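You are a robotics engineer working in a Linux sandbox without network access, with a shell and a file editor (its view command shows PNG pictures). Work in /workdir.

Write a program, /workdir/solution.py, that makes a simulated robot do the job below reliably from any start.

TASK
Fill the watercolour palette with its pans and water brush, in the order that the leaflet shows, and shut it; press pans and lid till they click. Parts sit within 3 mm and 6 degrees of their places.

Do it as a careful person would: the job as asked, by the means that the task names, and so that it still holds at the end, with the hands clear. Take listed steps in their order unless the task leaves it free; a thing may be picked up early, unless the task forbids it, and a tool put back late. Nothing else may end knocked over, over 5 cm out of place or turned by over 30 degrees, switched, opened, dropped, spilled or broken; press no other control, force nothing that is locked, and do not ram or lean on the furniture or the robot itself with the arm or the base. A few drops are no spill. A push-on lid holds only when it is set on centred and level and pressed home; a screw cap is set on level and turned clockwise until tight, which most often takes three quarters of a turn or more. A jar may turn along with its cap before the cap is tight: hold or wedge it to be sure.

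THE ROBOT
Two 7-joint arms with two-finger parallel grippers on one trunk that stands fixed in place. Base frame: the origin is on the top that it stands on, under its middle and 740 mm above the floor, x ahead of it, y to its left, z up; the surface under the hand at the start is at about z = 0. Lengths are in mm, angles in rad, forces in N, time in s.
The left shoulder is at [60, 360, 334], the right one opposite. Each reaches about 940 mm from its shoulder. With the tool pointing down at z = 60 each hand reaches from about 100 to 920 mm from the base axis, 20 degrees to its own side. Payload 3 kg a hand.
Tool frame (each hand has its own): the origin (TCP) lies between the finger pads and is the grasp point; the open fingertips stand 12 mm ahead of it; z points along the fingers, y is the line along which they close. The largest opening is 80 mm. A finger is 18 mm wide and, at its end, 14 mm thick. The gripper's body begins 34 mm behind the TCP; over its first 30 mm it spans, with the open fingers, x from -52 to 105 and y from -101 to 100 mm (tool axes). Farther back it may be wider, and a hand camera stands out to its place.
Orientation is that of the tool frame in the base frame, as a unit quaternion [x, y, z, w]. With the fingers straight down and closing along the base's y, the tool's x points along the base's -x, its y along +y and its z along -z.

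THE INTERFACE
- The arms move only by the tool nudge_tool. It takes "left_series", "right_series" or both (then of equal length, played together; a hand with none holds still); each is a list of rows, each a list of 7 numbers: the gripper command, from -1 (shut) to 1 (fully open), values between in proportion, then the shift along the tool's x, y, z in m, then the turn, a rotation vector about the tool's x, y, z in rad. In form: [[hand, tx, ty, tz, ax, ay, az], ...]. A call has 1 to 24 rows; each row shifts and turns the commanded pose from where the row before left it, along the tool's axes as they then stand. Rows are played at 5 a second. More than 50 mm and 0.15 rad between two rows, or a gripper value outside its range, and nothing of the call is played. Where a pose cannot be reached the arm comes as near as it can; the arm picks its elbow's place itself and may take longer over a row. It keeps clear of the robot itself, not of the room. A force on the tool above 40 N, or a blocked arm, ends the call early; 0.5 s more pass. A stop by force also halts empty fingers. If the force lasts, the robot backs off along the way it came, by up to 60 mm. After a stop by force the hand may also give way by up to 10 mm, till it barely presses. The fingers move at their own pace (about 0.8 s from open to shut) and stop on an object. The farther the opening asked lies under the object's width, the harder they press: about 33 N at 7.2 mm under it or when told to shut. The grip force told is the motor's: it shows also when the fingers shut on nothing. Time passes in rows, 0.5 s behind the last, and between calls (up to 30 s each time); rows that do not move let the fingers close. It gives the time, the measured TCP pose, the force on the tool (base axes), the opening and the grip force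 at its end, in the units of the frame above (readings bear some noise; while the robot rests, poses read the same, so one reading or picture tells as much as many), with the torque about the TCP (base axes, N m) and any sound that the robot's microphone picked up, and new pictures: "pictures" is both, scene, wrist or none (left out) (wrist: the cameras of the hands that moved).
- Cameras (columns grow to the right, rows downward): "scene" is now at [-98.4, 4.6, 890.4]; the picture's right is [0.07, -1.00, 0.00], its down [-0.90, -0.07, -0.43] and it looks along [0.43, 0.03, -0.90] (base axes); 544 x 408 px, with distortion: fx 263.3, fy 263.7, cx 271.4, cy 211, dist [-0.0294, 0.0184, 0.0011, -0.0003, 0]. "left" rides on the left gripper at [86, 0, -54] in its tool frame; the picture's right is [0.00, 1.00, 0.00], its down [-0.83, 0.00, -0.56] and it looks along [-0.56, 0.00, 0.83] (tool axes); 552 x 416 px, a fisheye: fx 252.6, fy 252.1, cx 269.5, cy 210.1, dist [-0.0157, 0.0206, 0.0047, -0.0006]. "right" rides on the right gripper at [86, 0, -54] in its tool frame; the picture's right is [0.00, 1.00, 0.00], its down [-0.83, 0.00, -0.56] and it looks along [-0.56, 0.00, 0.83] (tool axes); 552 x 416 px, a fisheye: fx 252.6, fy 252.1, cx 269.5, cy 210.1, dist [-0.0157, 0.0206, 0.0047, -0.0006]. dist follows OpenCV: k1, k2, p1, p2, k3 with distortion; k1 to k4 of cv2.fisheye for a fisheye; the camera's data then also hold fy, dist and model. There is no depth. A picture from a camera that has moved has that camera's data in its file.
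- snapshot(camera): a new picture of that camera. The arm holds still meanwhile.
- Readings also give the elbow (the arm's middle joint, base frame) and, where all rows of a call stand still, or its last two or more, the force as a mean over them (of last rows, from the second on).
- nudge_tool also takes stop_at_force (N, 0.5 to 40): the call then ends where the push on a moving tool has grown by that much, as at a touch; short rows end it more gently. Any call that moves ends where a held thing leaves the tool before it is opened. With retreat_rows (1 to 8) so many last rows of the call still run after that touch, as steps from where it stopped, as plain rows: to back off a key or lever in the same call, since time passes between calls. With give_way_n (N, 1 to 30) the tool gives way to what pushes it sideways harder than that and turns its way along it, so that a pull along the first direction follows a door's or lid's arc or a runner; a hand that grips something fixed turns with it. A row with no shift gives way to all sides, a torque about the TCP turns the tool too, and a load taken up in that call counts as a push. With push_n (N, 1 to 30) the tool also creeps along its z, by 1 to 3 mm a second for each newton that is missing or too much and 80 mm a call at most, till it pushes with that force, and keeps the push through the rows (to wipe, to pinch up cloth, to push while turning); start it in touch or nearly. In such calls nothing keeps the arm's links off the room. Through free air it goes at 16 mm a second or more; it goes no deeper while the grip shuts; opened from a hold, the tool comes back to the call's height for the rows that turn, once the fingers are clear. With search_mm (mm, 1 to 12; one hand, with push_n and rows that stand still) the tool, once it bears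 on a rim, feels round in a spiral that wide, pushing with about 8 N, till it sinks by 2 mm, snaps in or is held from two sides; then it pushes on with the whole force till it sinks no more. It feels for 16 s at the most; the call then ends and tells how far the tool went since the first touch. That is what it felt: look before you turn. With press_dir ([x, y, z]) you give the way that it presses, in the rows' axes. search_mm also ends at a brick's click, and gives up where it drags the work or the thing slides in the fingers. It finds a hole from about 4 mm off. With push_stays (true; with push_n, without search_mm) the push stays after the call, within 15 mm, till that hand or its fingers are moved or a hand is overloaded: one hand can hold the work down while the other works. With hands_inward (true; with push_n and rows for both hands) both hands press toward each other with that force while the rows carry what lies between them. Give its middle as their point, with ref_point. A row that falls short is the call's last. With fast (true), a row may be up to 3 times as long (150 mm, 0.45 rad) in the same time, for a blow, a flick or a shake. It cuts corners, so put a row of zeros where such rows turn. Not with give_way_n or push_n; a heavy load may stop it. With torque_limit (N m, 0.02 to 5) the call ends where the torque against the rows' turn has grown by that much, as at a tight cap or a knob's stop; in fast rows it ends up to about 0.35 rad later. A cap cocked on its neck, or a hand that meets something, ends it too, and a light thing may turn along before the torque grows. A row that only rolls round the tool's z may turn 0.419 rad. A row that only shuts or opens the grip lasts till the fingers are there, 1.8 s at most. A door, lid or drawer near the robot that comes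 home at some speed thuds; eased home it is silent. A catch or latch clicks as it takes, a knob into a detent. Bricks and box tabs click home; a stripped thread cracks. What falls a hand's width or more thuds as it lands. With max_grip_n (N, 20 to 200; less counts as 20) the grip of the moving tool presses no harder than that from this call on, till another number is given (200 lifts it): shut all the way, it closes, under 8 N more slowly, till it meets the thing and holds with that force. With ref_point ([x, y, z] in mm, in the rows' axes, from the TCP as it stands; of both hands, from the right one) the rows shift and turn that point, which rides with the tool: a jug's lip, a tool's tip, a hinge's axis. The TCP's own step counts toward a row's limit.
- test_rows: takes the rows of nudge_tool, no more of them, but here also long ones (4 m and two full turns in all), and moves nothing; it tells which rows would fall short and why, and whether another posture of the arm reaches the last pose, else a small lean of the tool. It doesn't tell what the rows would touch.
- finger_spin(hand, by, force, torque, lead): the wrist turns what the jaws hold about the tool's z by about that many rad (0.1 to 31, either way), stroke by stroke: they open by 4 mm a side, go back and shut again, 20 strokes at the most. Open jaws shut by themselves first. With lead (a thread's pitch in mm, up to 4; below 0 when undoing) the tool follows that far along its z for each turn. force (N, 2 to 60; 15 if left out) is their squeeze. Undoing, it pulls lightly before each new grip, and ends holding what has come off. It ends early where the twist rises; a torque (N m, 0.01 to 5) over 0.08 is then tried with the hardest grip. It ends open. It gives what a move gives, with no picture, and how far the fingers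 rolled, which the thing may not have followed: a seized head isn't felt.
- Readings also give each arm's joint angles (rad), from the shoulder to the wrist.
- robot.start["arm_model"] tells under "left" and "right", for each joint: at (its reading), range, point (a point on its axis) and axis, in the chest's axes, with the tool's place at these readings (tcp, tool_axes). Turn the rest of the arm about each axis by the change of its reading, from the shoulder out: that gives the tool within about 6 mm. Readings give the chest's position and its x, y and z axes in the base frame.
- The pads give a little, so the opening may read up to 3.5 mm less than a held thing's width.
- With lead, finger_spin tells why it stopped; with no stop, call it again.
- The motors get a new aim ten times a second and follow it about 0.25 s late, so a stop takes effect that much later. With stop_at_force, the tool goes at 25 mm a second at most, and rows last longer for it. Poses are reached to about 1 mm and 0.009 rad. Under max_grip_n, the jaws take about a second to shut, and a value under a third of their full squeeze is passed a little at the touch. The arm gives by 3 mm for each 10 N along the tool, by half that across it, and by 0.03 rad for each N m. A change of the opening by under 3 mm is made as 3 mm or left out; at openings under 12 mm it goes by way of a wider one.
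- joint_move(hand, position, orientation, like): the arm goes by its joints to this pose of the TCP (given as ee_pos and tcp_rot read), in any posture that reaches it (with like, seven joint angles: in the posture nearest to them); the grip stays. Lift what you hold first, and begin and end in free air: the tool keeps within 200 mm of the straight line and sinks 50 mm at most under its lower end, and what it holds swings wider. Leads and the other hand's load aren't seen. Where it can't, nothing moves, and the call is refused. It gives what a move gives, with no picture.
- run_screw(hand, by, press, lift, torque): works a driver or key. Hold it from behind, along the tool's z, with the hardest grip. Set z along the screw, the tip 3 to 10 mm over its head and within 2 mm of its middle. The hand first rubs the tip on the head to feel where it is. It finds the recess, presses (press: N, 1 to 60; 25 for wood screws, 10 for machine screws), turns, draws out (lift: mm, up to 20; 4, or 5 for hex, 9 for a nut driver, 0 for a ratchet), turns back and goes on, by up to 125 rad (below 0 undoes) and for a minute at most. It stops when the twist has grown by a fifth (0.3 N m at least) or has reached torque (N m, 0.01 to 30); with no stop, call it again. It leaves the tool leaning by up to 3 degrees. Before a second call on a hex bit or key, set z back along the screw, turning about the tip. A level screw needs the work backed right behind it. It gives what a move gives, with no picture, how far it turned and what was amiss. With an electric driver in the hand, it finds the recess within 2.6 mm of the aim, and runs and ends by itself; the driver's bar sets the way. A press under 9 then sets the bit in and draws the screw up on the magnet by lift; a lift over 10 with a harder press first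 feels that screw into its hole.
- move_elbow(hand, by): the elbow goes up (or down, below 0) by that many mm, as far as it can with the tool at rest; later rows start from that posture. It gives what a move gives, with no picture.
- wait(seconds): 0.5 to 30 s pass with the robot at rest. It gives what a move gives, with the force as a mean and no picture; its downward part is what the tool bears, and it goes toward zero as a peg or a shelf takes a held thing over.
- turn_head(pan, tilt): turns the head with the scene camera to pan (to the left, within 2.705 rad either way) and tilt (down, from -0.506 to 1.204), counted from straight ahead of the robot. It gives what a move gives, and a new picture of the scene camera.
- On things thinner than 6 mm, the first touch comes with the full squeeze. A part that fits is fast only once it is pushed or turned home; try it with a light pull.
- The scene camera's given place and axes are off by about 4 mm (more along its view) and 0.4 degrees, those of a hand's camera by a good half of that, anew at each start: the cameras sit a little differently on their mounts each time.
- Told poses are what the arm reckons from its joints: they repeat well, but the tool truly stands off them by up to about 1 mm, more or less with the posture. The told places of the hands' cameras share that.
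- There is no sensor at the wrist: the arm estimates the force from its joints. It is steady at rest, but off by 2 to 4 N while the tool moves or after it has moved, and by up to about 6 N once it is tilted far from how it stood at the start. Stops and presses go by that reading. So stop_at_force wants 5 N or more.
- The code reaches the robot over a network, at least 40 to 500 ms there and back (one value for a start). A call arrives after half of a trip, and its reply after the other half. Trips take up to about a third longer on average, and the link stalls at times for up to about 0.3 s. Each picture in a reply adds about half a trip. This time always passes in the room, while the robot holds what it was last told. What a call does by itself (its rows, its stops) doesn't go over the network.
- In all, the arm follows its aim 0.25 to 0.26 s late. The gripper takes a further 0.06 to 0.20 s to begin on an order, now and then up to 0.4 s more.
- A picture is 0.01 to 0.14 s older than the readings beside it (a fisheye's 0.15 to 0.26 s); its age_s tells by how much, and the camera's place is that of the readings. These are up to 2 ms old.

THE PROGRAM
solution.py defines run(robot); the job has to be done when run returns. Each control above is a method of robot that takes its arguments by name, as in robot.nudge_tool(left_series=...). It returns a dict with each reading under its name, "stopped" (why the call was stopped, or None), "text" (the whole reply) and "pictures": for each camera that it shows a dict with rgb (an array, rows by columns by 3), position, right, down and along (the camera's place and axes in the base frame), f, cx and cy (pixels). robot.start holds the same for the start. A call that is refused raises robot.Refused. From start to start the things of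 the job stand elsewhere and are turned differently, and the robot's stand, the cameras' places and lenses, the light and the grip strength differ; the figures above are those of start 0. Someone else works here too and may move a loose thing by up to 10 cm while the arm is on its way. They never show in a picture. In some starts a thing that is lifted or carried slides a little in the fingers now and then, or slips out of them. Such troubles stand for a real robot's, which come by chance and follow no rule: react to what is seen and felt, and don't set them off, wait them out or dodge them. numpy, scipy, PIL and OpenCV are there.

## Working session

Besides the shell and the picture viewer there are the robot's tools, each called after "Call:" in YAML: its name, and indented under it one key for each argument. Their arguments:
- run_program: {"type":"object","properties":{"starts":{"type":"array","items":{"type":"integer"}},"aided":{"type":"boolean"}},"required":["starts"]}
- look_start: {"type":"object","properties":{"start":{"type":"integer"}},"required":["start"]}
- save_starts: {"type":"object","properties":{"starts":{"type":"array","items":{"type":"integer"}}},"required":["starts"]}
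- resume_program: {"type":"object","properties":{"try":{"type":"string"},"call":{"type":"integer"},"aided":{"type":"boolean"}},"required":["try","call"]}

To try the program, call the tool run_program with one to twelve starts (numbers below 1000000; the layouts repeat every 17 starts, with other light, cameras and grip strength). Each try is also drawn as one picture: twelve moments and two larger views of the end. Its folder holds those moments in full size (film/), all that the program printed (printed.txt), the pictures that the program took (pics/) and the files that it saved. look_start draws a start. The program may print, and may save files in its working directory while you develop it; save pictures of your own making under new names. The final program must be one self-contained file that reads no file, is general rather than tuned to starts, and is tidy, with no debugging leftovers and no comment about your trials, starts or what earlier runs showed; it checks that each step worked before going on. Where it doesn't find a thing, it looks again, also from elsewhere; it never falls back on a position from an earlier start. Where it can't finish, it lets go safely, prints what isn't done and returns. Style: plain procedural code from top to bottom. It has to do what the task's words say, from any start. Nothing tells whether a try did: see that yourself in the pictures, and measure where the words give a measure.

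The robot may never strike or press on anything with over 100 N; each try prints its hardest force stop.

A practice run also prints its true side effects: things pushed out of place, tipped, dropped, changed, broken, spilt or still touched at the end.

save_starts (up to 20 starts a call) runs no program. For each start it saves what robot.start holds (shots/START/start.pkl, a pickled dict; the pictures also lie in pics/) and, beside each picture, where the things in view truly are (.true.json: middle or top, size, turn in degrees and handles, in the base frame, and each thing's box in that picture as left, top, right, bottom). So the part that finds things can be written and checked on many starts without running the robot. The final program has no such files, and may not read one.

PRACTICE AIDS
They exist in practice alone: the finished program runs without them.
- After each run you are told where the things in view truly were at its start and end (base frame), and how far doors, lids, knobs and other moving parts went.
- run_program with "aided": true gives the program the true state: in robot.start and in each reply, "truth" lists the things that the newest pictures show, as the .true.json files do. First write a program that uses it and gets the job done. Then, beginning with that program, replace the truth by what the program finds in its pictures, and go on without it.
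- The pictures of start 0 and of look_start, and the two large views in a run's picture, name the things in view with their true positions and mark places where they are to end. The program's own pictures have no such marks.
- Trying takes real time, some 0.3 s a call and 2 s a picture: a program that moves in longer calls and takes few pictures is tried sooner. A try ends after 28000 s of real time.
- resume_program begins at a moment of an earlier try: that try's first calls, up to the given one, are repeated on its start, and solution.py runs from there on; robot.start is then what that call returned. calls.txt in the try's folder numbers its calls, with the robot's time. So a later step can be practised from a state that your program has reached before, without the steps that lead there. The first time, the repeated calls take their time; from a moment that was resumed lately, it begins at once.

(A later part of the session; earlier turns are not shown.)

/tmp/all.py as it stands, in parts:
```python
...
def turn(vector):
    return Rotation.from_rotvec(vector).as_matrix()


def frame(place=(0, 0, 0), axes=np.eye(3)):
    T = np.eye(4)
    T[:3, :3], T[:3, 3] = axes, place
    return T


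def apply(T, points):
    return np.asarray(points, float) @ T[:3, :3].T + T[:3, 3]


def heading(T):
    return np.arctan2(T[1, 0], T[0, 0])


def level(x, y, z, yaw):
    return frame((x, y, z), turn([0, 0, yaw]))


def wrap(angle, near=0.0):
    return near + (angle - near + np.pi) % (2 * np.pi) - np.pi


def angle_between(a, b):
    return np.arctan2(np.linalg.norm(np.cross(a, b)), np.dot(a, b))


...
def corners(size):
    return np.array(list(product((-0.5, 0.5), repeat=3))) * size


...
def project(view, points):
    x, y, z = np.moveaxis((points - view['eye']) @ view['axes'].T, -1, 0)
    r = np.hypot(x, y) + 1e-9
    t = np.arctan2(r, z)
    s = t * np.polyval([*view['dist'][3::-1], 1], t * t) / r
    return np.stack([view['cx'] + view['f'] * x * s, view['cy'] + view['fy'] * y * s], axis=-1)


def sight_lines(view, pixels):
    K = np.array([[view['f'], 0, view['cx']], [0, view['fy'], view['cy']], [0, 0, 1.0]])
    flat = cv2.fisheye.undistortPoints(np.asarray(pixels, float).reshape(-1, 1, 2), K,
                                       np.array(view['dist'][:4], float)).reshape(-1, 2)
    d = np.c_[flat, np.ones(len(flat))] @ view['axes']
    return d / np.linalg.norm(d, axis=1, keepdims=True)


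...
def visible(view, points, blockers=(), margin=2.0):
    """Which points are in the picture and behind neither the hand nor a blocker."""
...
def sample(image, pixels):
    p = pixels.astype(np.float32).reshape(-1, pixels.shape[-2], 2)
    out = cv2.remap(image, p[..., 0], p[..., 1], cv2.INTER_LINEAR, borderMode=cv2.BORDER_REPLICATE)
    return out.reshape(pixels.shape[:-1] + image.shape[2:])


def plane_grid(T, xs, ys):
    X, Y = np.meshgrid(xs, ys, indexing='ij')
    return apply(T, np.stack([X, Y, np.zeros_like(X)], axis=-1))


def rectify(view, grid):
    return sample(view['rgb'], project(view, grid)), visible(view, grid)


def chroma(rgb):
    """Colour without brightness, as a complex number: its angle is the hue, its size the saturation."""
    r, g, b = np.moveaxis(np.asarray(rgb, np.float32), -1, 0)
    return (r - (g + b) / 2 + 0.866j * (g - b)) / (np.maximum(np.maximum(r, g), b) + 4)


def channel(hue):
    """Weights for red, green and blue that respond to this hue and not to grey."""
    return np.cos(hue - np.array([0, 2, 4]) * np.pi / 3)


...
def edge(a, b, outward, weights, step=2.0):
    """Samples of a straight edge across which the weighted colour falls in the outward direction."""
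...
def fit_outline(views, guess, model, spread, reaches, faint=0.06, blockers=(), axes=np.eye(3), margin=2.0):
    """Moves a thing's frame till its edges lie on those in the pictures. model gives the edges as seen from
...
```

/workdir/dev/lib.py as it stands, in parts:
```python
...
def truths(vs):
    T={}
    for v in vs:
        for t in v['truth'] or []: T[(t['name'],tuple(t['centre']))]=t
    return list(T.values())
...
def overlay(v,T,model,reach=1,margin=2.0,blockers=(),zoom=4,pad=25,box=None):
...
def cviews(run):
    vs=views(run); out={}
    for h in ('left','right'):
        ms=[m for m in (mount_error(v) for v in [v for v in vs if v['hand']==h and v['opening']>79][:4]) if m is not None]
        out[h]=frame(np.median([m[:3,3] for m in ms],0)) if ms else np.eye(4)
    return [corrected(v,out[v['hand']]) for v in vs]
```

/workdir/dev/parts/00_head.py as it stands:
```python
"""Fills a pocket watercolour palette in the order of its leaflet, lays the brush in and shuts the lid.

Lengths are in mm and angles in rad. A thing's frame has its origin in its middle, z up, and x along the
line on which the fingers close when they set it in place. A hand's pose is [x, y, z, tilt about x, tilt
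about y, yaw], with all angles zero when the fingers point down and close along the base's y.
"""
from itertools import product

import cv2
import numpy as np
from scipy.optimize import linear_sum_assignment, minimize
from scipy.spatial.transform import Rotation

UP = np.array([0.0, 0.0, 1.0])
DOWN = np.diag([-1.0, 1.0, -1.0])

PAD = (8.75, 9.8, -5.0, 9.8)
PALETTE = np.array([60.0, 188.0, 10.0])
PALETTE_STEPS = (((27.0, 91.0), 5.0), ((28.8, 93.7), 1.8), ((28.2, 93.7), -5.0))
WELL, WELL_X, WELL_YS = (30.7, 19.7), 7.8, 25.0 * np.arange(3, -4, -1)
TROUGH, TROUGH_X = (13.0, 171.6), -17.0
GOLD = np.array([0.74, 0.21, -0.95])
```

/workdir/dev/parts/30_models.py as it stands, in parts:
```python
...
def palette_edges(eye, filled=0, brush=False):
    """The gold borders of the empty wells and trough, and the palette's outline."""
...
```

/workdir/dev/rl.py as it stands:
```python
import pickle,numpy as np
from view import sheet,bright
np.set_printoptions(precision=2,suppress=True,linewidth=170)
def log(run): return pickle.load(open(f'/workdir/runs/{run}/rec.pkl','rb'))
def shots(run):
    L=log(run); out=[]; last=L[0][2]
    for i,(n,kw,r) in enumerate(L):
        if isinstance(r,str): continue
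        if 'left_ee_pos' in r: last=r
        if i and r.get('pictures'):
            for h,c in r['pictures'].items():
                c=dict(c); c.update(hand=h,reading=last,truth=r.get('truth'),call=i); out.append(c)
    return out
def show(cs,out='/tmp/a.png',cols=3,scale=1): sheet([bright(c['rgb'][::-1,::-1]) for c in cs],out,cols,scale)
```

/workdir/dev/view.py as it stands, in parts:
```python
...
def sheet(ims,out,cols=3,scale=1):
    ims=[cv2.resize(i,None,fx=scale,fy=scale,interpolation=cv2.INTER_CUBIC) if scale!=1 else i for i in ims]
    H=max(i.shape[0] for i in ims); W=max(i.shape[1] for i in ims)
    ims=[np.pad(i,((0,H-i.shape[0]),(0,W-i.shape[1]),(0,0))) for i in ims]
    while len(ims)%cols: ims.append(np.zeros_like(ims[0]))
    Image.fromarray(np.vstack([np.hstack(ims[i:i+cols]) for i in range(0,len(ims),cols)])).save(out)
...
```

View /tmp/a.png

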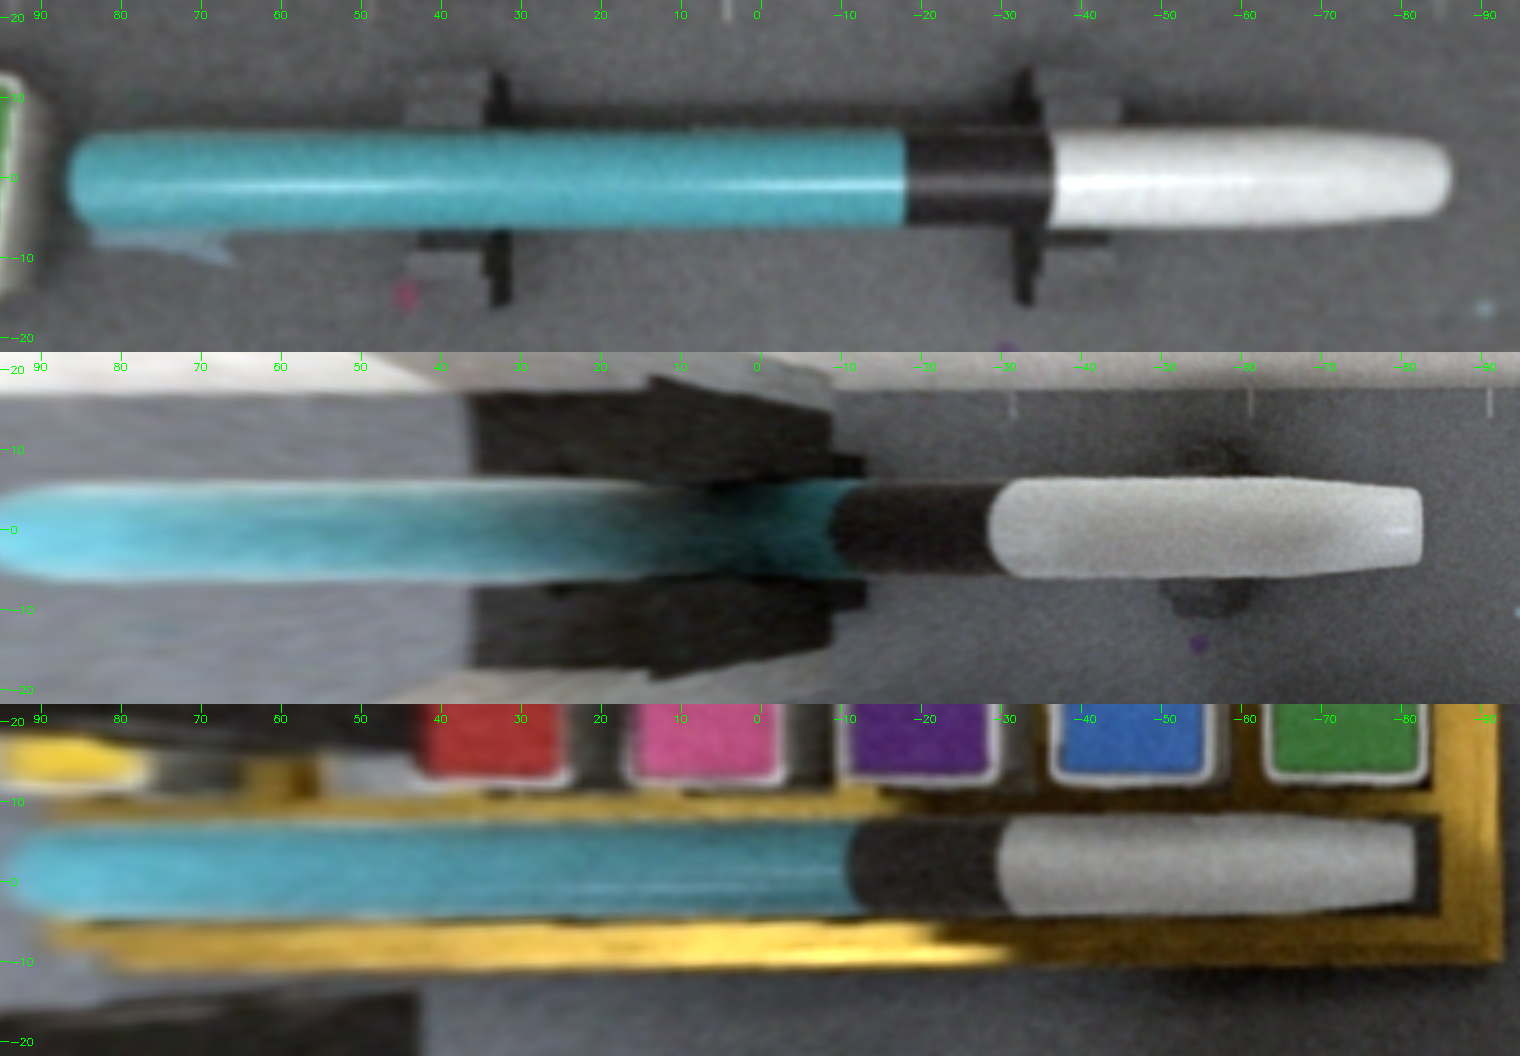

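```bash
cd /workdir/dev; cat >> parts/00_head.py <<'E'
PAN, PAINT = np.array([30.0, 19.0, 12.0]), np.array([13.8, 8.4, 5.7])
LID, BRUSH, BOARD = np.array([60.0, 188.0, 20.0]), np.array([12.0, 166.0, 12.0]), np.array([250.0, 460.0, 6.0])
COLLAR = (-34.8, -17.3)
SLATE, TEAL, GREY = np.array([-0.9, 0.0, 0.9]), np.array([-1.0, 0.4, 0.6]), np.ones(3) / 3
E
cat >> parts/30_models.py <<'E'


def rectangle(half, weights, step=1.5):
    x, y, z = half
    return np.vstack([edge((s * x, 1.5 - y, z), (s * x, y - 1.5, z), (s, 0, 0), weights, step) for s in (1, -1)]
                     + [edge((1.5 - x, s * y, z), (x - 1.5, s * y, z), (0, s, 0), weights, step) for s in (1, -1)])


def pan_edges(eye, hue, held=False):
    """The border of the paint; of a held pan also the outline of the wall that faces the camera."""
    facing = eye[2] - PAINT[2] > 0.12 * np.linalg.norm(eye)
    samples = [rectangle(PAINT, channel(hue))[:None if facing else 0]]
    if held:
        y = np.sign(eye[1]) * PAN[1] / 2
        samples += [edge((-12, y, -6), (12, y, -6), -UP, GREY, 1.5)]
        samples += [edge((s * 14.6, y, 0), (s * 14.6, y, 5.5), (s, 0, 0), GREY, 0.8) for s in (1, -1)]
    return np.vstack(samples)


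def lid_edges(eye):
    samples = []
    for axis, sign in product((0, 1), (1, -1)):
        out, run = sign * np.eye(3)[axis], np.eye(3)[1 - axis] * (LID[1 - axis] / 2 - 4)
        middle = out * LID[axis] / 2 + UP * LID[2] / 2 * (-1 if eye @ out > LID[axis] / 2 else 1)
        samples.append(edge(middle - run, middle + run, out, SLATE, 1.5 if axis else 2.5))
    return np.vstack(samples)


def brush_edges(eye):
    """The barrel, which lies towards +y, the collar and the cap."""
    y, r, end = np.array([0, 1.0, 0]), BRUSH[0] / 2, BRUSH[1] / 2
    front = eye * [1, 0, 1] / np.hypot(eye[0], eye[2])
    side = np.cross(y, front)
    samples = [edge(s * r * side + a * y, s * r * side + b * y, s * side, weights, 2.5)
               for s in (1, -1) for a, b, weights in ((COLLAR[1] + 2, end - 6, TEAL), (-66, COLLAR[0] - 2, GREY))]
    for at, lift, out, weights in ((COLLAR[1], r, -1, TEAL), (COLLAR[0], r, 1, GREY),
                                   (-end, 4.2 * np.sign(eye[1] + end), -1, GREY),
                                   (end - 0.8, 3.5 * np.sign(end - eye[1]), 1, TEAL)):
        middle = at * y + lift * front
        samples.append(edge(middle - 2.2 * side, middle + 2.2 * side, out * y, weights, 0.5))
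    return np.vstack(samples)
E
cat > parts/40_find.py <<'E'


# ---------------------------------------------------------------- finding things

def hue_mask(rgb, hue, within, least):
    c = chroma(rgb)
    return (np.abs(wrap(np.angle(c) - hue)) < within) & (np.abs(c) > least)


def leaflet_frame(x, yaw, lean, y=200.0):
    """The leaflet's face: x runs up it from its foot and z stands out towards the robot."""
    return frame((x, y, 0), turn([0, 0, yaw]) @ turn([0, lean - np.pi / 2, 0]))


def before_leaflet(leaflet, points):
    return (points - leaflet[:3, 3]) @ leaflet[:3, 2]


def find_leaflet(views):
    """The upright plane on which the print agrees best between the pictures."""
    prints = []
    for view in views:
        v, u = np.mgrid[:view['rgb'].shape[0]:4, :view['rgb'].shape[1]:4]
        free = visible(view, view['eye'] + 300 * sight_lines(view, np.c_[u.ravel(), v.ravel()]), margin=4.0)
        free = cv2.resize(free.reshape(u.shape).astype(np.float32), view['rgb'].shape[1::-1])
        light = np.log(view['rgb'] + 15)
        prints.append((cv2.GaussianBlur(light, (0, 0), 1.5) - cv2.GaussianBlur(light, (0, 0), 7)) * free[..., None])

    def disagreement(plane, step):
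        grid = plane_grid(leaflet_frame(*plane), np.arange(25, 220, step), np.arange(-420, 480, step))
        seen = np.array([sample(image, project(view, grid)).ravel() for view, image in zip(views, prints)])
        products = seen @ seen.T
        return 1 - (products.sum() / np.trace(products) - 1) / (len(views) - 1)

    best = min(product(np.arange(380, 680, 10.0), (-0.16, -0.08, 0, 0.08, 0.16), (0.45,)),
               key=lambda plane: disagreement(plane, 8.0))
    simplex = np.array(best) + np.vstack([np.zeros(3), np.diag([6, 0.04, 0.08])])
    result = minimize(disagreement, best, args=(4.0,), method='Nelder-Mead',
                      options=dict(initial_simplex=simplex, xatol=0.1, fatol=1e-4, maxfev=120))
    return leaflet_frame(*result.x) if result.fun < 0.8 else None


def read_leaflet(view, leaflet):
    """From the leaflet's view from above: the hues in the order of the wells, and whether the brush's barrel
    lies at the first well's end. None unless this picture shows the whole of that view."""
    rgb, seen = rectify(view, plane_grid(leaflet, np.arange(280, 10, -1.0), np.arange(500, -450, -1.0)))
    colours = chroma(rgb)
    inked = cv2.morphologyEx(((np.abs(colours) > 0.2) & seen).astype(np.uint8), cv2.MORPH_CLOSE, np.ones((3, 3)))
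    for outline in cv2.findContours(inked, cv2.RETR_EXTERNAL, cv2.CHAIN_APPROX_SIMPLE)[0]:
        u, v, w, h = cv2.boundingRect(outline)
        if not (w > 80 and 0.85 < w / h * PALETTE[0] / PALETTE[1] < 1.15 and cv2.contourArea(outline) > 0.83 * w * h
                and seen[max(v - 2, 0):v + h + 2, max(u - 2, 0):u + w + 2].all()):
            continue
        panel = cv2.resize(rgb[v:v + h, u:u + w], (int(PALETTE[1]), int(PALETTE[0])))
        for picture in (panel, panel[::-1, ::-1]):

            def patch(x, y, rows, columns):
                row, column = int(PALETTE[0] / 2 - x), int(PALETTE[1] / 2 - y)
                return chroma(picture[row - rows:row + rows, column - columns:column + columns].mean(axis=(0, 1)))

            swatches = np.array([patch(WELL_X, y, 7, 4) for y in WELL_YS])
            apart = np.abs(np.angle(swatches[:, None] / swatches)) + np.eye(len(swatches))
            if np.abs(swatches).min() > 0.25 and apart.min() > 0.17:
                return np.angle(swatches), abs(patch(TROUGH_X, 60, 3, 15)) > abs(patch(TROUGH_X, -60, 3, 15))
    return None


def search_shape(views, leaflet, z, feature, parts, turns, count=1):
    """Where a pattern of rectangles (x, y, size, value) matches a feature of the things at height z."""
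    xs, ys = np.arange(-40, 720, 2.0), np.arange(-320, 820, 2.0)
    grid = plane_grid(frame((0, 0, z)), xs, ys)
    total, weight = np.zeros(grid.shape[:2]), np.full(grid.shape[:2], 1e-3)
    for view in views:
        rgb, seen = rectify(view, grid)
        near = seen * (300 / np.linalg.norm(grid - view['eye'], axis=2)) ** 3
        total, weight = total + feature(rgb, seen) * near, weight + near
    image = (total / weight * (before_leaflet(leaflet, grid) > 0)).astype(np.float32)
    half = int(max(np.hypot(abs(x) + size[0] / 2, abs(y) + size[1] / 2) for x, y, size, _ in parts) / 2) + 1
    image = np.pad(image, half)
    a, b = np.meshgrid(*[2.0 * np.arange(-half, half + 1)] * 2, indexing='ij')
    found = []
    for yaw in turns:
        pattern = np.zeros(a.shape, np.float32)
        for x, y, size, value in parts:
            pattern[(np.abs(a * np.cos(yaw) + b * np.sin(yaw) - x) < size[0] / 2)
                    & (np.abs(b * np.cos(yaw) - a * np.sin(yaw) - y) < size[1] / 2)] = value
        pattern[pattern < 0] *= pattern[pattern > 0].sum() / -pattern[pattern < 0].sum()
        match = cv2.matchTemplate(image, pattern / pattern[pattern > 0].sum(), cv2.TM_CCORR)
        i, j = np.unravel_index(match.argmax(), match.shape)
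        found.append((match[i, j], xs[i], ys[j], yaw))
    return sorted(found, reverse=True)[:count]


def fit_palette(views, guess, filled, brush, blockers=(), reaches=(4, 2, 1, 1)):
    pans = [(guess @ frame((WELL_X, y, 7)), PAN) for y in WELL_YS[:filled]]
    pans += [(guess @ frame((TROUGH_X, 0, 7)), BRUSH)] * brush
    T, share, hits = fit_outline(views, level(*guess[:3, 3], heading(guess)),
                                 lambda eye: palette_edges(eye, filled, brush), [6, 6, 2, 0.004, 0.004, 0.1],
                                 reaches, blockers=[*pans, *blockers])
    return (T, share) if share > 0.5 and hits > 40 else (None, share)


def find_palette(views, leaflet, filled=0, brush=False):
    parts = [(0, 0, PALETTE[:2] + 12, -1), (0, 0, PALETTE[:2] - 3, 1), (TROUGH_X, 0, TROUGH, -1)]
    parts += [(WELL_X, y, WELL, -(k >= filled)) for k, y in enumerate(WELL_YS)]
    found = search_shape(views, leaflet, 15, lambda rgb, seen: hue_mask(rgb, 0.74, 0.2, 0.35), parts,
                         np.radians(np.arange(-180, 180, 4)), 3)
    return max((fit_palette(views, level(x, y, 11, yaw), filled, brush) for _, x, y, yaw in found),
               key=lambda fit: fit[1])[0]


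def find_board(views, leaflet):
    def dark(rgb, seen):
        return rgb.max(axis=2) < 0.7 * np.percentile(rgb.max(axis=2)[seen], 80)

    match, x, y, yaw = search_shape(views, leaflet, BOARD[2], dark, [(0, 0, BOARD[:2] + 40, -1), (0, 0, BOARD[:2], 1)],
                                    np.radians(np.arange(-90, 90, 3)))[0]
    return level(x, y, BOARD[2] / 2, yaw) if match > 0.3 else None


def fit_lid(views, guess, spread=(6, 6, 2, 0.02, 0.02, 0.1), reaches=(6, 4, 2, 1.2, 1.2), axes=np.eye(3)):
    T, share, hits = fit_outline(views, guess, lid_edges, spread, reaches, faint=0.025, axes=axes)
    return (T, share) if share > 0.4 and hits > 40 else (None, share)


def find_lid(views, leaflet):
    def slate(rgb, seen):
        c = chroma(cv2.GaussianBlur(rgb, (0, 0), 1))
        return np.clip((c * np.exp(2.5j)).real - np.abs((c * np.exp(2.5j)).imag), 0, 0.25) * 4

    found = search_shape(views, leaflet, 20, slate, [(0, 0, LID[:2] + 26, -1), (0, 0, LID[:2] + 2, 1)],
                         np.radians(np.arange(-90, 90, 4)), 3)
    return max((fit_lid(views, level(x, y, 16, yaw)) for _, x, y, yaw in found), key=lambda fit: fit[1])[0]


def fit_brush(views, guess, spread=(5, 5, 6, 0.1, 0.001, 0.1), reaches=(5, 3, 1.5, 1)):
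    T, share, hits = fit_outline(views, guess, brush_edges, spread, reaches, axes=guess[:3, :3])
    return (T, share) if share > 0.5 and hits > 25 else (None, share)


def find_brush(views, leaflet):
    length = BRUSH[1] / 2 - COLLAR[1]
    fits = []
    for z in (25, 13):
        for _, x, y, yaw in search_shape(views, leaflet, z, lambda rgb, seen: hue_mask(rgb, -3.0, 0.3, 0.3),
                                         [(0, 0, (30, length + 20), -1), (0, 0, (12, length), 1)],
                                         np.radians(np.arange(-90, 90, 3))):
            fits += [fit_brush(views, level(x, y, z - 1, yaw + half) @ frame((0, -COLLAR[1] - length / 2, 0)))
                     for half in (0, np.pi)]
    return max(fits, key=lambda fit: fit[1])[0]


def paint_mask(view, hue):
    return hue_mask(view['rgb'], hue, 0.2, 0.3).astype(np.float32)


def paint_match(views, masks, frames):
    """For each frame of a pan: how well its paint covers the masks, from 0 to 1, and on how many pixels."""
    inside = np.array([(x, y, 1) for x in (-0.8, -0.4, 0, 0.4, 0.8) for y in (-0.65, 0, 0.65)]) * PAINT
    around = rectangle(PAINT + [2.5, 2.5, 0], GREY, 6.0)[:, :3]
    frames = np.array(frames)
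    points = np.einsum('nij,kj->nki', frames[:, :3, :3], np.vstack([inside, around])) + frames[:, None, :3, 3]
    total, weight, pixels = np.zeros((3, len(frames)))
    for view, mask in zip(views, masks):
        ray = view['eye'] - points[:, len(inside) // 2]
        distance = np.linalg.norm(ray, axis=1)
        facing = (ray * frames[:, :3, 2]).sum(axis=1) / distance
        area = 4 * PAINT[0] * PAINT[1] * facing * (view['f'] / distance) ** 2
        area *= (facing > 0.15) & visible(view, points).all(axis=1)
        covered = sample(mask, project(view, points))
        total += np.sqrt(area) * (covered[:, :len(inside)].mean(axis=1) - covered[:, len(inside):].mean(axis=1))
        weight, pixels = weight + np.sqrt(area), pixels + area
    return total / (weight + 1e-6), pixels


def fit_pan(views, guess, hue, reaches=(3, 2, 1, 1)):
    """A loose pan near the guess, and how well it matches; None where the pictures don't bear it out."""
    T = fit_outline(views, guess, lambda eye: pan_edges(eye, hue), [5, 5, 2.5, 0.25, 0.25, 0.3], reaches)[0]
    match, pixels = paint_match(views, [paint_mask(v, hue) for v in views], [T])
    lowest = apply(T, corners(PAN))[:, 2].min()
    return (T, match[0]) if match[0] > 0.7 and pixels[0] > 90 and -5 < lowest < 32 else (None, 0.0)


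def find_pan(views, leaflet, hue):
    """The pan with paint of this hue, upright, leaning or on its side."""
    masks = [paint_mask(view, hue) for view in views]
    stances = [turn([0, 0, yaw]) for yaw in np.radians(np.arange(0, 180, 15))]
    stances += [turn([0, 0, yaw]) @ turn(tip) for yaw in np.radians(np.arange(0, 360, 15))
                for tip in ([np.pi / 2, 0, 0], [0.45, 0, 0], [0, np.pi / 2, 0])]
    guesses = []
    for view, mask in zip(views, masks):
        count, _, stats, middles = cv2.connectedComponentsWithStats(mask.astype(np.uint8), connectivity=4)
        for pixels, middle in zip(stats[1:, cv2.CC_STAT_AREA], middles[1:]):
            if pixels < 25:
                continue
            place = on_height(view, middle, 17)
            full = 4 * PAINT[0] * PAINT[1] * (view['f'] / np.linalg.norm(place - view['eye'])) ** 2
            if 0.12 * full < pixels < 1.8 * full and before_leaflet(leaflet, place)[0] > 0 and visible(view, place)[0]:
                frames = [frame(place - PAINT[2] * R[:, 2], R) for z in (10, 14, 18, 23, 31)
                          for place in on_height(view, middle, z) for R in stances
                          if (view['eye'] - place) @ R[:, 2] > 0]
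                match, seen = paint_match(views, masks, frames)
                merit = match * np.minimum(seen / 300, 1) ** 0.25
                guesses.append((merit.max(), frames[merit.argmax()]))
    guesses.sort(key=lambda guess: -guess[0])
    fits = [fit_pan(views, T, hue) for merit, T in guesses[:4] if merit > 0.4]
    return max(fits, key=lambda fit: fit[1], default=(None,))[0]
E
cat > t2.py <<'E'
from lib import *
import time
for s in (2,6,13,10,16,3):
    vs=cviews(f'009_start{s}'); TT=truths(vs[:6]); g=lambda n:[t for t in TT if t['name'].endswith(n)]
    t0=time.time(); L=find_leaflet(vs[:4]); lt=g('leaflet')[0]
    yc=lt['centre'][1]; foot=L[:3,3]+L[:3,1]*(yc-200)/L[1,1]
    print('==',s,'leaflet',round(foot[0]-lt['centre'][0],1),round(np.degrees(np.arctan2(-L[0,1],L[1,1]))-90,1),lt['yaw'],np.degrees(np.arcsin(L[2,2])).round(1),round(time.time()-t0,1))
    R=[read_leaflet(v,L) for v in vs[:5]]
    for r in R:
        if r: print('   ',np.degrees(r[0]).round(),r[1])
    hues=[r for r in R if r][-1][0]
    for n,f in (('watercolour palette',find_palette),('board',find_board),('lid',find_lid),('brush',find_brush)):
        t0=time.time(); T=f(vs[:3],L)
        print('  ',n,None if T is None else (T[:3,3]-g(n)[0]['centre'],np.degrees(Rotation.from_matrix(T[:3,:3]).as_rotvec())),round(time.time()-t0,1))
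    for h in hues:
        t0=time.time(); T=find_pan(vs[:6],L,h)
        if T is None: print('   pan',round(np.degrees(h)),None); continue
        t=min(g('pan'),key=lambda t:np.linalg.norm(t['centre']-T[:3,3]))
        print('   pan',round(np.degrees(h)),t['centre'],T[:3,3]-t['centre'],'yaw',round((np.degrees(heading(T))-t['yaw'])%180-90),'tilt',round(np.degrees(angle_between(T[:3,2],UP))),t['tilt'],round(fit_pan(vs[:6],T,h)[1],2),round(time.time()-t0,1))
E
python3 t2.py
```

```text
== 2 leaflet -94.7 -89.1 -90.0 27.1 0.2
    [  50.   23.    1.  -28.  -93. -144.  120.] True
    [  50.   24.    0.  -27.  -93. -145.  122.] True
   watercolour palette (array([-1.69,  0.01, -1.11]), array([0.16, 0.07, 0.38])) 0.6
   board (array([-4., -2., -9.]), array([0., 0., 0.])) 0.8
   lid (array([-0.12,  1.28, -1.11]), array([0.04, 3.76, 0.  ])) 0.5
   brush (array([-0.98,  1.48, -0.15]), array([ 0.4 , -0.01,  0.2 ])) 0.9
   pan 50 [363.0, -20.0, 12.0] [-1.75 -0.48  0.19] yaw 0 tilt 5 0 0.93 0.4
   pan 24 [199.0, 312.0, 10.0] [ -5.77 -10.99   8.42] yaw -1 tilt 96 90 0.89 0.3
   pan 0 [374.0, 69.0, 12.0] [-1.24 -0.77 -0.71] yaw 1 tilt 4 0 0.98 0.4
   pan -27 [475.0, 310.0, 10.0] [-0.09  2.39 -3.91] yaw -5 tilt 16 15 0.78 0.4
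   pan -93 [206.0, -16.0, 10.0] [-1.2  -0.08 -3.37] yaw -4 tilt 13 14 0.85 0.2
   pan -145 [399.0, 322.0, 12.0] [-2.13  0.73 -1.46] yaw 0 tilt 1 0 0.92 0.5
   pan 122 [244.0, 47.0, 12.0] [-1.58  1.    1.35] yaw 0 tilt 5 0 0.92 0.3
== 6 leaflet -98.1 -86.5 -86.0 27.3 0.2
    [  50.   23.    0.  -27.  -92. -145.  121.] True
    [  50.   24.    1.  -27.  -93. -145.  121.] True
   watercolour palette (array([-1.31,  1.55, -0.83]), array([ 0.51,  0.13, -0.1 ])) 0.6
   board (array([-6.,  0., -9.]), array([0., 0., 0.])) 0.7
   lid (array([-0.58,  1.11, -1.31]), array([ 0.62,  1.26, -0.08])) 0.5
   brush (array([-0.86,  0.62, -0.21]), array([ 1.31, -0.03,  0.03])) 0.9
   pan 50 [223.0, 53.0, 12.0] [-2.22  0.13 -0.39] yaw 0 tilt 8 0 0.96 0.3
   pan 24 [457.0, 374.0, 12.0] [-1.33  1.13 -0.23] yaw -2 tilt 2 0 0.82 0.5
   pan 1 [298.0, -49.0, 9.0] [-1.17 -0.15 -2.62] yaw 1 tilt 32 28 0.95 0.2
   pan -27 [294.0, 404.0, 12.0] [-0.83  1.05 -0.2 ] yaw 0 tilt 3 0 0.86 0.4
   pan -93 [389.0, 339.0, 12.0] [-1.93 -0.16  0.47] yaw 1 tilt 4 0 0.83 0.4
   pan -145 [454.0, 316.0, 12.0] [-2.91 -1.41  1.62] yaw -3 tilt 2 0 0.84 0.7
   pan 121 None
== 13 leaflet -97.8 -88.7 -88.0 28.5 0.2
    [  50.   24.    1.  -27.  -93. -145.  119.] True
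    [  50.   24.    1.  -28.  -93. -144.  121.] True
    [  50.   24.    1.  -28.  -93. -145.  120.] True
   watercolour palette (array([-1.31, -1.47, -1.24]), array([-0.14,  0.07,  0.1 ])) 0.6
   board (array([-2.,  0., -9.]), array([0., 0., 0.])) 0.8
   lid (array([  5.17,   2.34, -11.54]), array([1.05, 7.33, 0.67])) 0.5
   brush (array([-0.44, -1.05, -0.93]), array([ 0.12, -0.  ,  0.19])) 0.9
   pan 50 [207.0, -22.0, 12.0] [-1.4  -1.95 -2.31] yaw 0 tilt 6 0 1.0 0.3
   pan 24 [426.0, 271.0, 6.0] [-1.73 -1.62 -1.36] yaw 0 tilt 6 0 0.88 0.7
   pan 1 [234.0, -79.0, 12.0] [-1.09 -2.89 -2.54] yaw 0 tilt 4 0 1.0 0.2
   pan -28 [327.0, 257.0, 12.0] [-1.35 -0.87 -0.88] yaw 0 tilt 3 0 0.92 0.4
   pan -93 [318.0, -64.0, 12.0] [-1.81 -1.   -0.35] yaw -1 tilt 5 0 0.98 0.4
   pan -145 [333.0, 306.0, 12.0] [-1.77 -0.83 -0.81] yaw 0 tilt 1 0 0.91 0.4
   pan 120 [155.0, 161.0, 6.0] [-0.23 -0.79  0.01] yaw 0 tilt 10 0 0.97 0.3
== 10 leaflet -92.1 -88.4 -88.0 23.2 0.2
    [  50.   24.    0.  -27.  -94. -145.  121.] True
    [  50.   24.    1.  -27.  -93. -144.  120.] True
   watercolour palette (array([-0.77,  0.55,  1.39]), array([0.32, 0.1 , 0.  ])) 0.6
   board (array([-2.,  2., -9.]), array([0., 0., 0.])) 0.7
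   lid None 0.4
   brush (array([-0.51,  0.67,  1.95]), array([ 1.11, -0.03,  0.89])) 0.9
   pan 50 [439.0, 190.0, 12.0] [-1.51  0.27  0.53] yaw -1 tilt 4 0 0.96 0.5
   pan 24 None
   pan 1 [455.0, 275.0, 12.0] [-1.3  -0.5   0.58] yaw -1 tilt 5 0 0.98 0.4
   pan -27 None
   pan -93 [203.0, 523.0, 9.0] [ 1.26 -2.4   6.1 ] yaw -2 tilt 35 26 0.99 0.1
   pan -144 [223.0, 576.0, 12.0] [ -0.57 -10.38  12.82] yaw 0 tilt 8 0 1.0 0.3
   pan 120 [442.0, 589.0, 12.0] [-0.34  1.36  0.81] yaw -3 tilt 3 0 0.74 0.3
== 16 leaflet -98.4 -94.8 -96.0 29.4 0.2
    [  50.   24.    1.  -28.  -93. -144.  122.] True
    [  50.   24.    0.  -27.  -92. -145.  121.] True
   watercolour palette (array([-1.55,  0.66,  0.42]), array([0.74, 0.14, 0.26])) 0.6
   board (array([-6.,  4., -9.]), array([0., 0., 0.])) 0.7
   lid (array([ 1.67,  1.76, -2.  ]), array([-1.03,  4.95, -0.89])) 0.5
   brush None 0.9
   pan 50 [362.0, 52.0, 10.0] [ 0.1  -1.05 -2.92] yaw -1 tilt 19 16 0.95 0.4
   pan 24 [287.0, 473.0, 12.0] [-3.23 -1.83  3.99] yaw 4 tilt 7 0 0.82 0.8
   pan 0 [219.0, 68.0, 12.0] [-0.42 -0.05 -2.03] yaw 0 tilt 4 0 0.99 0.3
   pan -27 [368.0, 487.0, 12.0] [-2.58  0.52  1.02] yaw 0 tilt 3 0 0.84 0.3
   pan -92 [264.0, 162.0, 12.0] [-0.77 -0.02 -2.24] yaw 1 tilt 4 0 0.97 0.3
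   pan -145 [204.0, 507.0, 9.0] [-1.22 -5.79  9.14] yaw 2 tilt 15 14 1.0 0.4
   pan 121 [394.0, 422.0, 12.0] [-2.84  0.24  1.28] yaw 2 tilt 4 0 0.81 0.3
== 3 leaflet -93.3 -89.0 -88.0 26.1 0.2
    [  50.   24.    1.  -28.  -93. -145.  121.] True
    [  49.   24.    1.  -27.  -92. -145.  120.] True
   watercolour palette (array([-0.54,  0.48,  0.32]), array([0.3 , 0.14, 0.04])) 0.6
   board (array([-6.,  2., -9.]), array([0., 0., 0.])) 0.7
   lid (array([ 0.13, -0.55, -0.33]), array([1.  , 2.32, 0.66])) 0.4
   brush (array([-0.36,  0.31,  0.88]), array([ 0.88, -0.02,  0.61])) 0.8
   pan 49 [460.0, 25.0, 12.0] [-0.42  0.26 -0.28] yaw 1 tilt 4 0 0.97 0.4
   pan 24 [318.0, 49.0, 12.0] [-0.88  0.49  0.7 ] yaw 0 tilt 6 0 0.95 0.7
   pan 1 [321.0, -52.0, 9.0] [-0.05 -0.51 -0.92] yaw 0 tilt 17 14 0.92 0.2
   pan -27 [253.0, 429.0, 10.0] [-0.64  0.06  0.82] yaw 0 tilt 29 27 0.94 0.2
   pan -92 [264.0, 0.0, 12.0] [-0.21  0.65 -0.3 ] yaw 1 tilt 7 0 0.96 0.3
   pan -145 [237.0, 349.0, 12.0] [-0.81  0.07  0.83] yaw 0 tilt 2 0 0.95 0.5
   pan 120 [369.0, 379.0, 12.0] [-0.99 -0.5   1.26] yaw -1 tilt 4 0 0.86 0.3
```

```bash
cd /workdir/dev; python3 - <<'E'
from lib import *
ims=[]
for s in (13,10):
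    vs=cviews(f'009_start{s}'); TT=truths(vs[:6]); g=lambda n:[t for t in TT if t['name'].endswith(n)]
    T=level(*g('lid')[0]['centre'],0)
    for k in (1 if s==13 else 2,11):
        ims.append(overlay(vs[k],T,lid_edges,reach=2,zoom=2,box=(520,600)))
        v=dict(vs[k]); c=(v['rgb']@SLATE); v['rgb']=np.repeat(np.clip(c*4+60,0,255)[...,None],3,2).astype(np.float32)
        ims.append(overlay(v,T,lambda e:lid_edges(e)[::30],reach=2,zoom=2,box=(520,600)))
    print([fit_lid(vs[10:12],T)[1]], fit_lid(vs[10:12],T)[0][:3,3]-T[:3,3])
sheet(ims,'/tmp/a.png',4,0.8)
vs=cviews('009_start16'); T=level(436,290,24,0)
print(fit_outline(vs[:3],T,brush_edges,(5,5,6,0.1,0.001,0.1),(5,3,1.5,1)))
E
```

```text
[np.float64(0.8278301886792453)] [ 0.06  2.12 -1.22]
[np.float64(0.875)] [ 1.49  1.76 -0.6 ]
(array([[  1.  ,   0.  ,  -0.  , 435.8 ],
       [ -0.  ,   1.  ,  -0.  , 291.2 ],
       [ -0.  ,   0.  ,   1.  ,  23.59],
       [  0.  ,   0.  ,   0.  ,   1.  ]]), np.float64(0.48148148148148145), 182)
```

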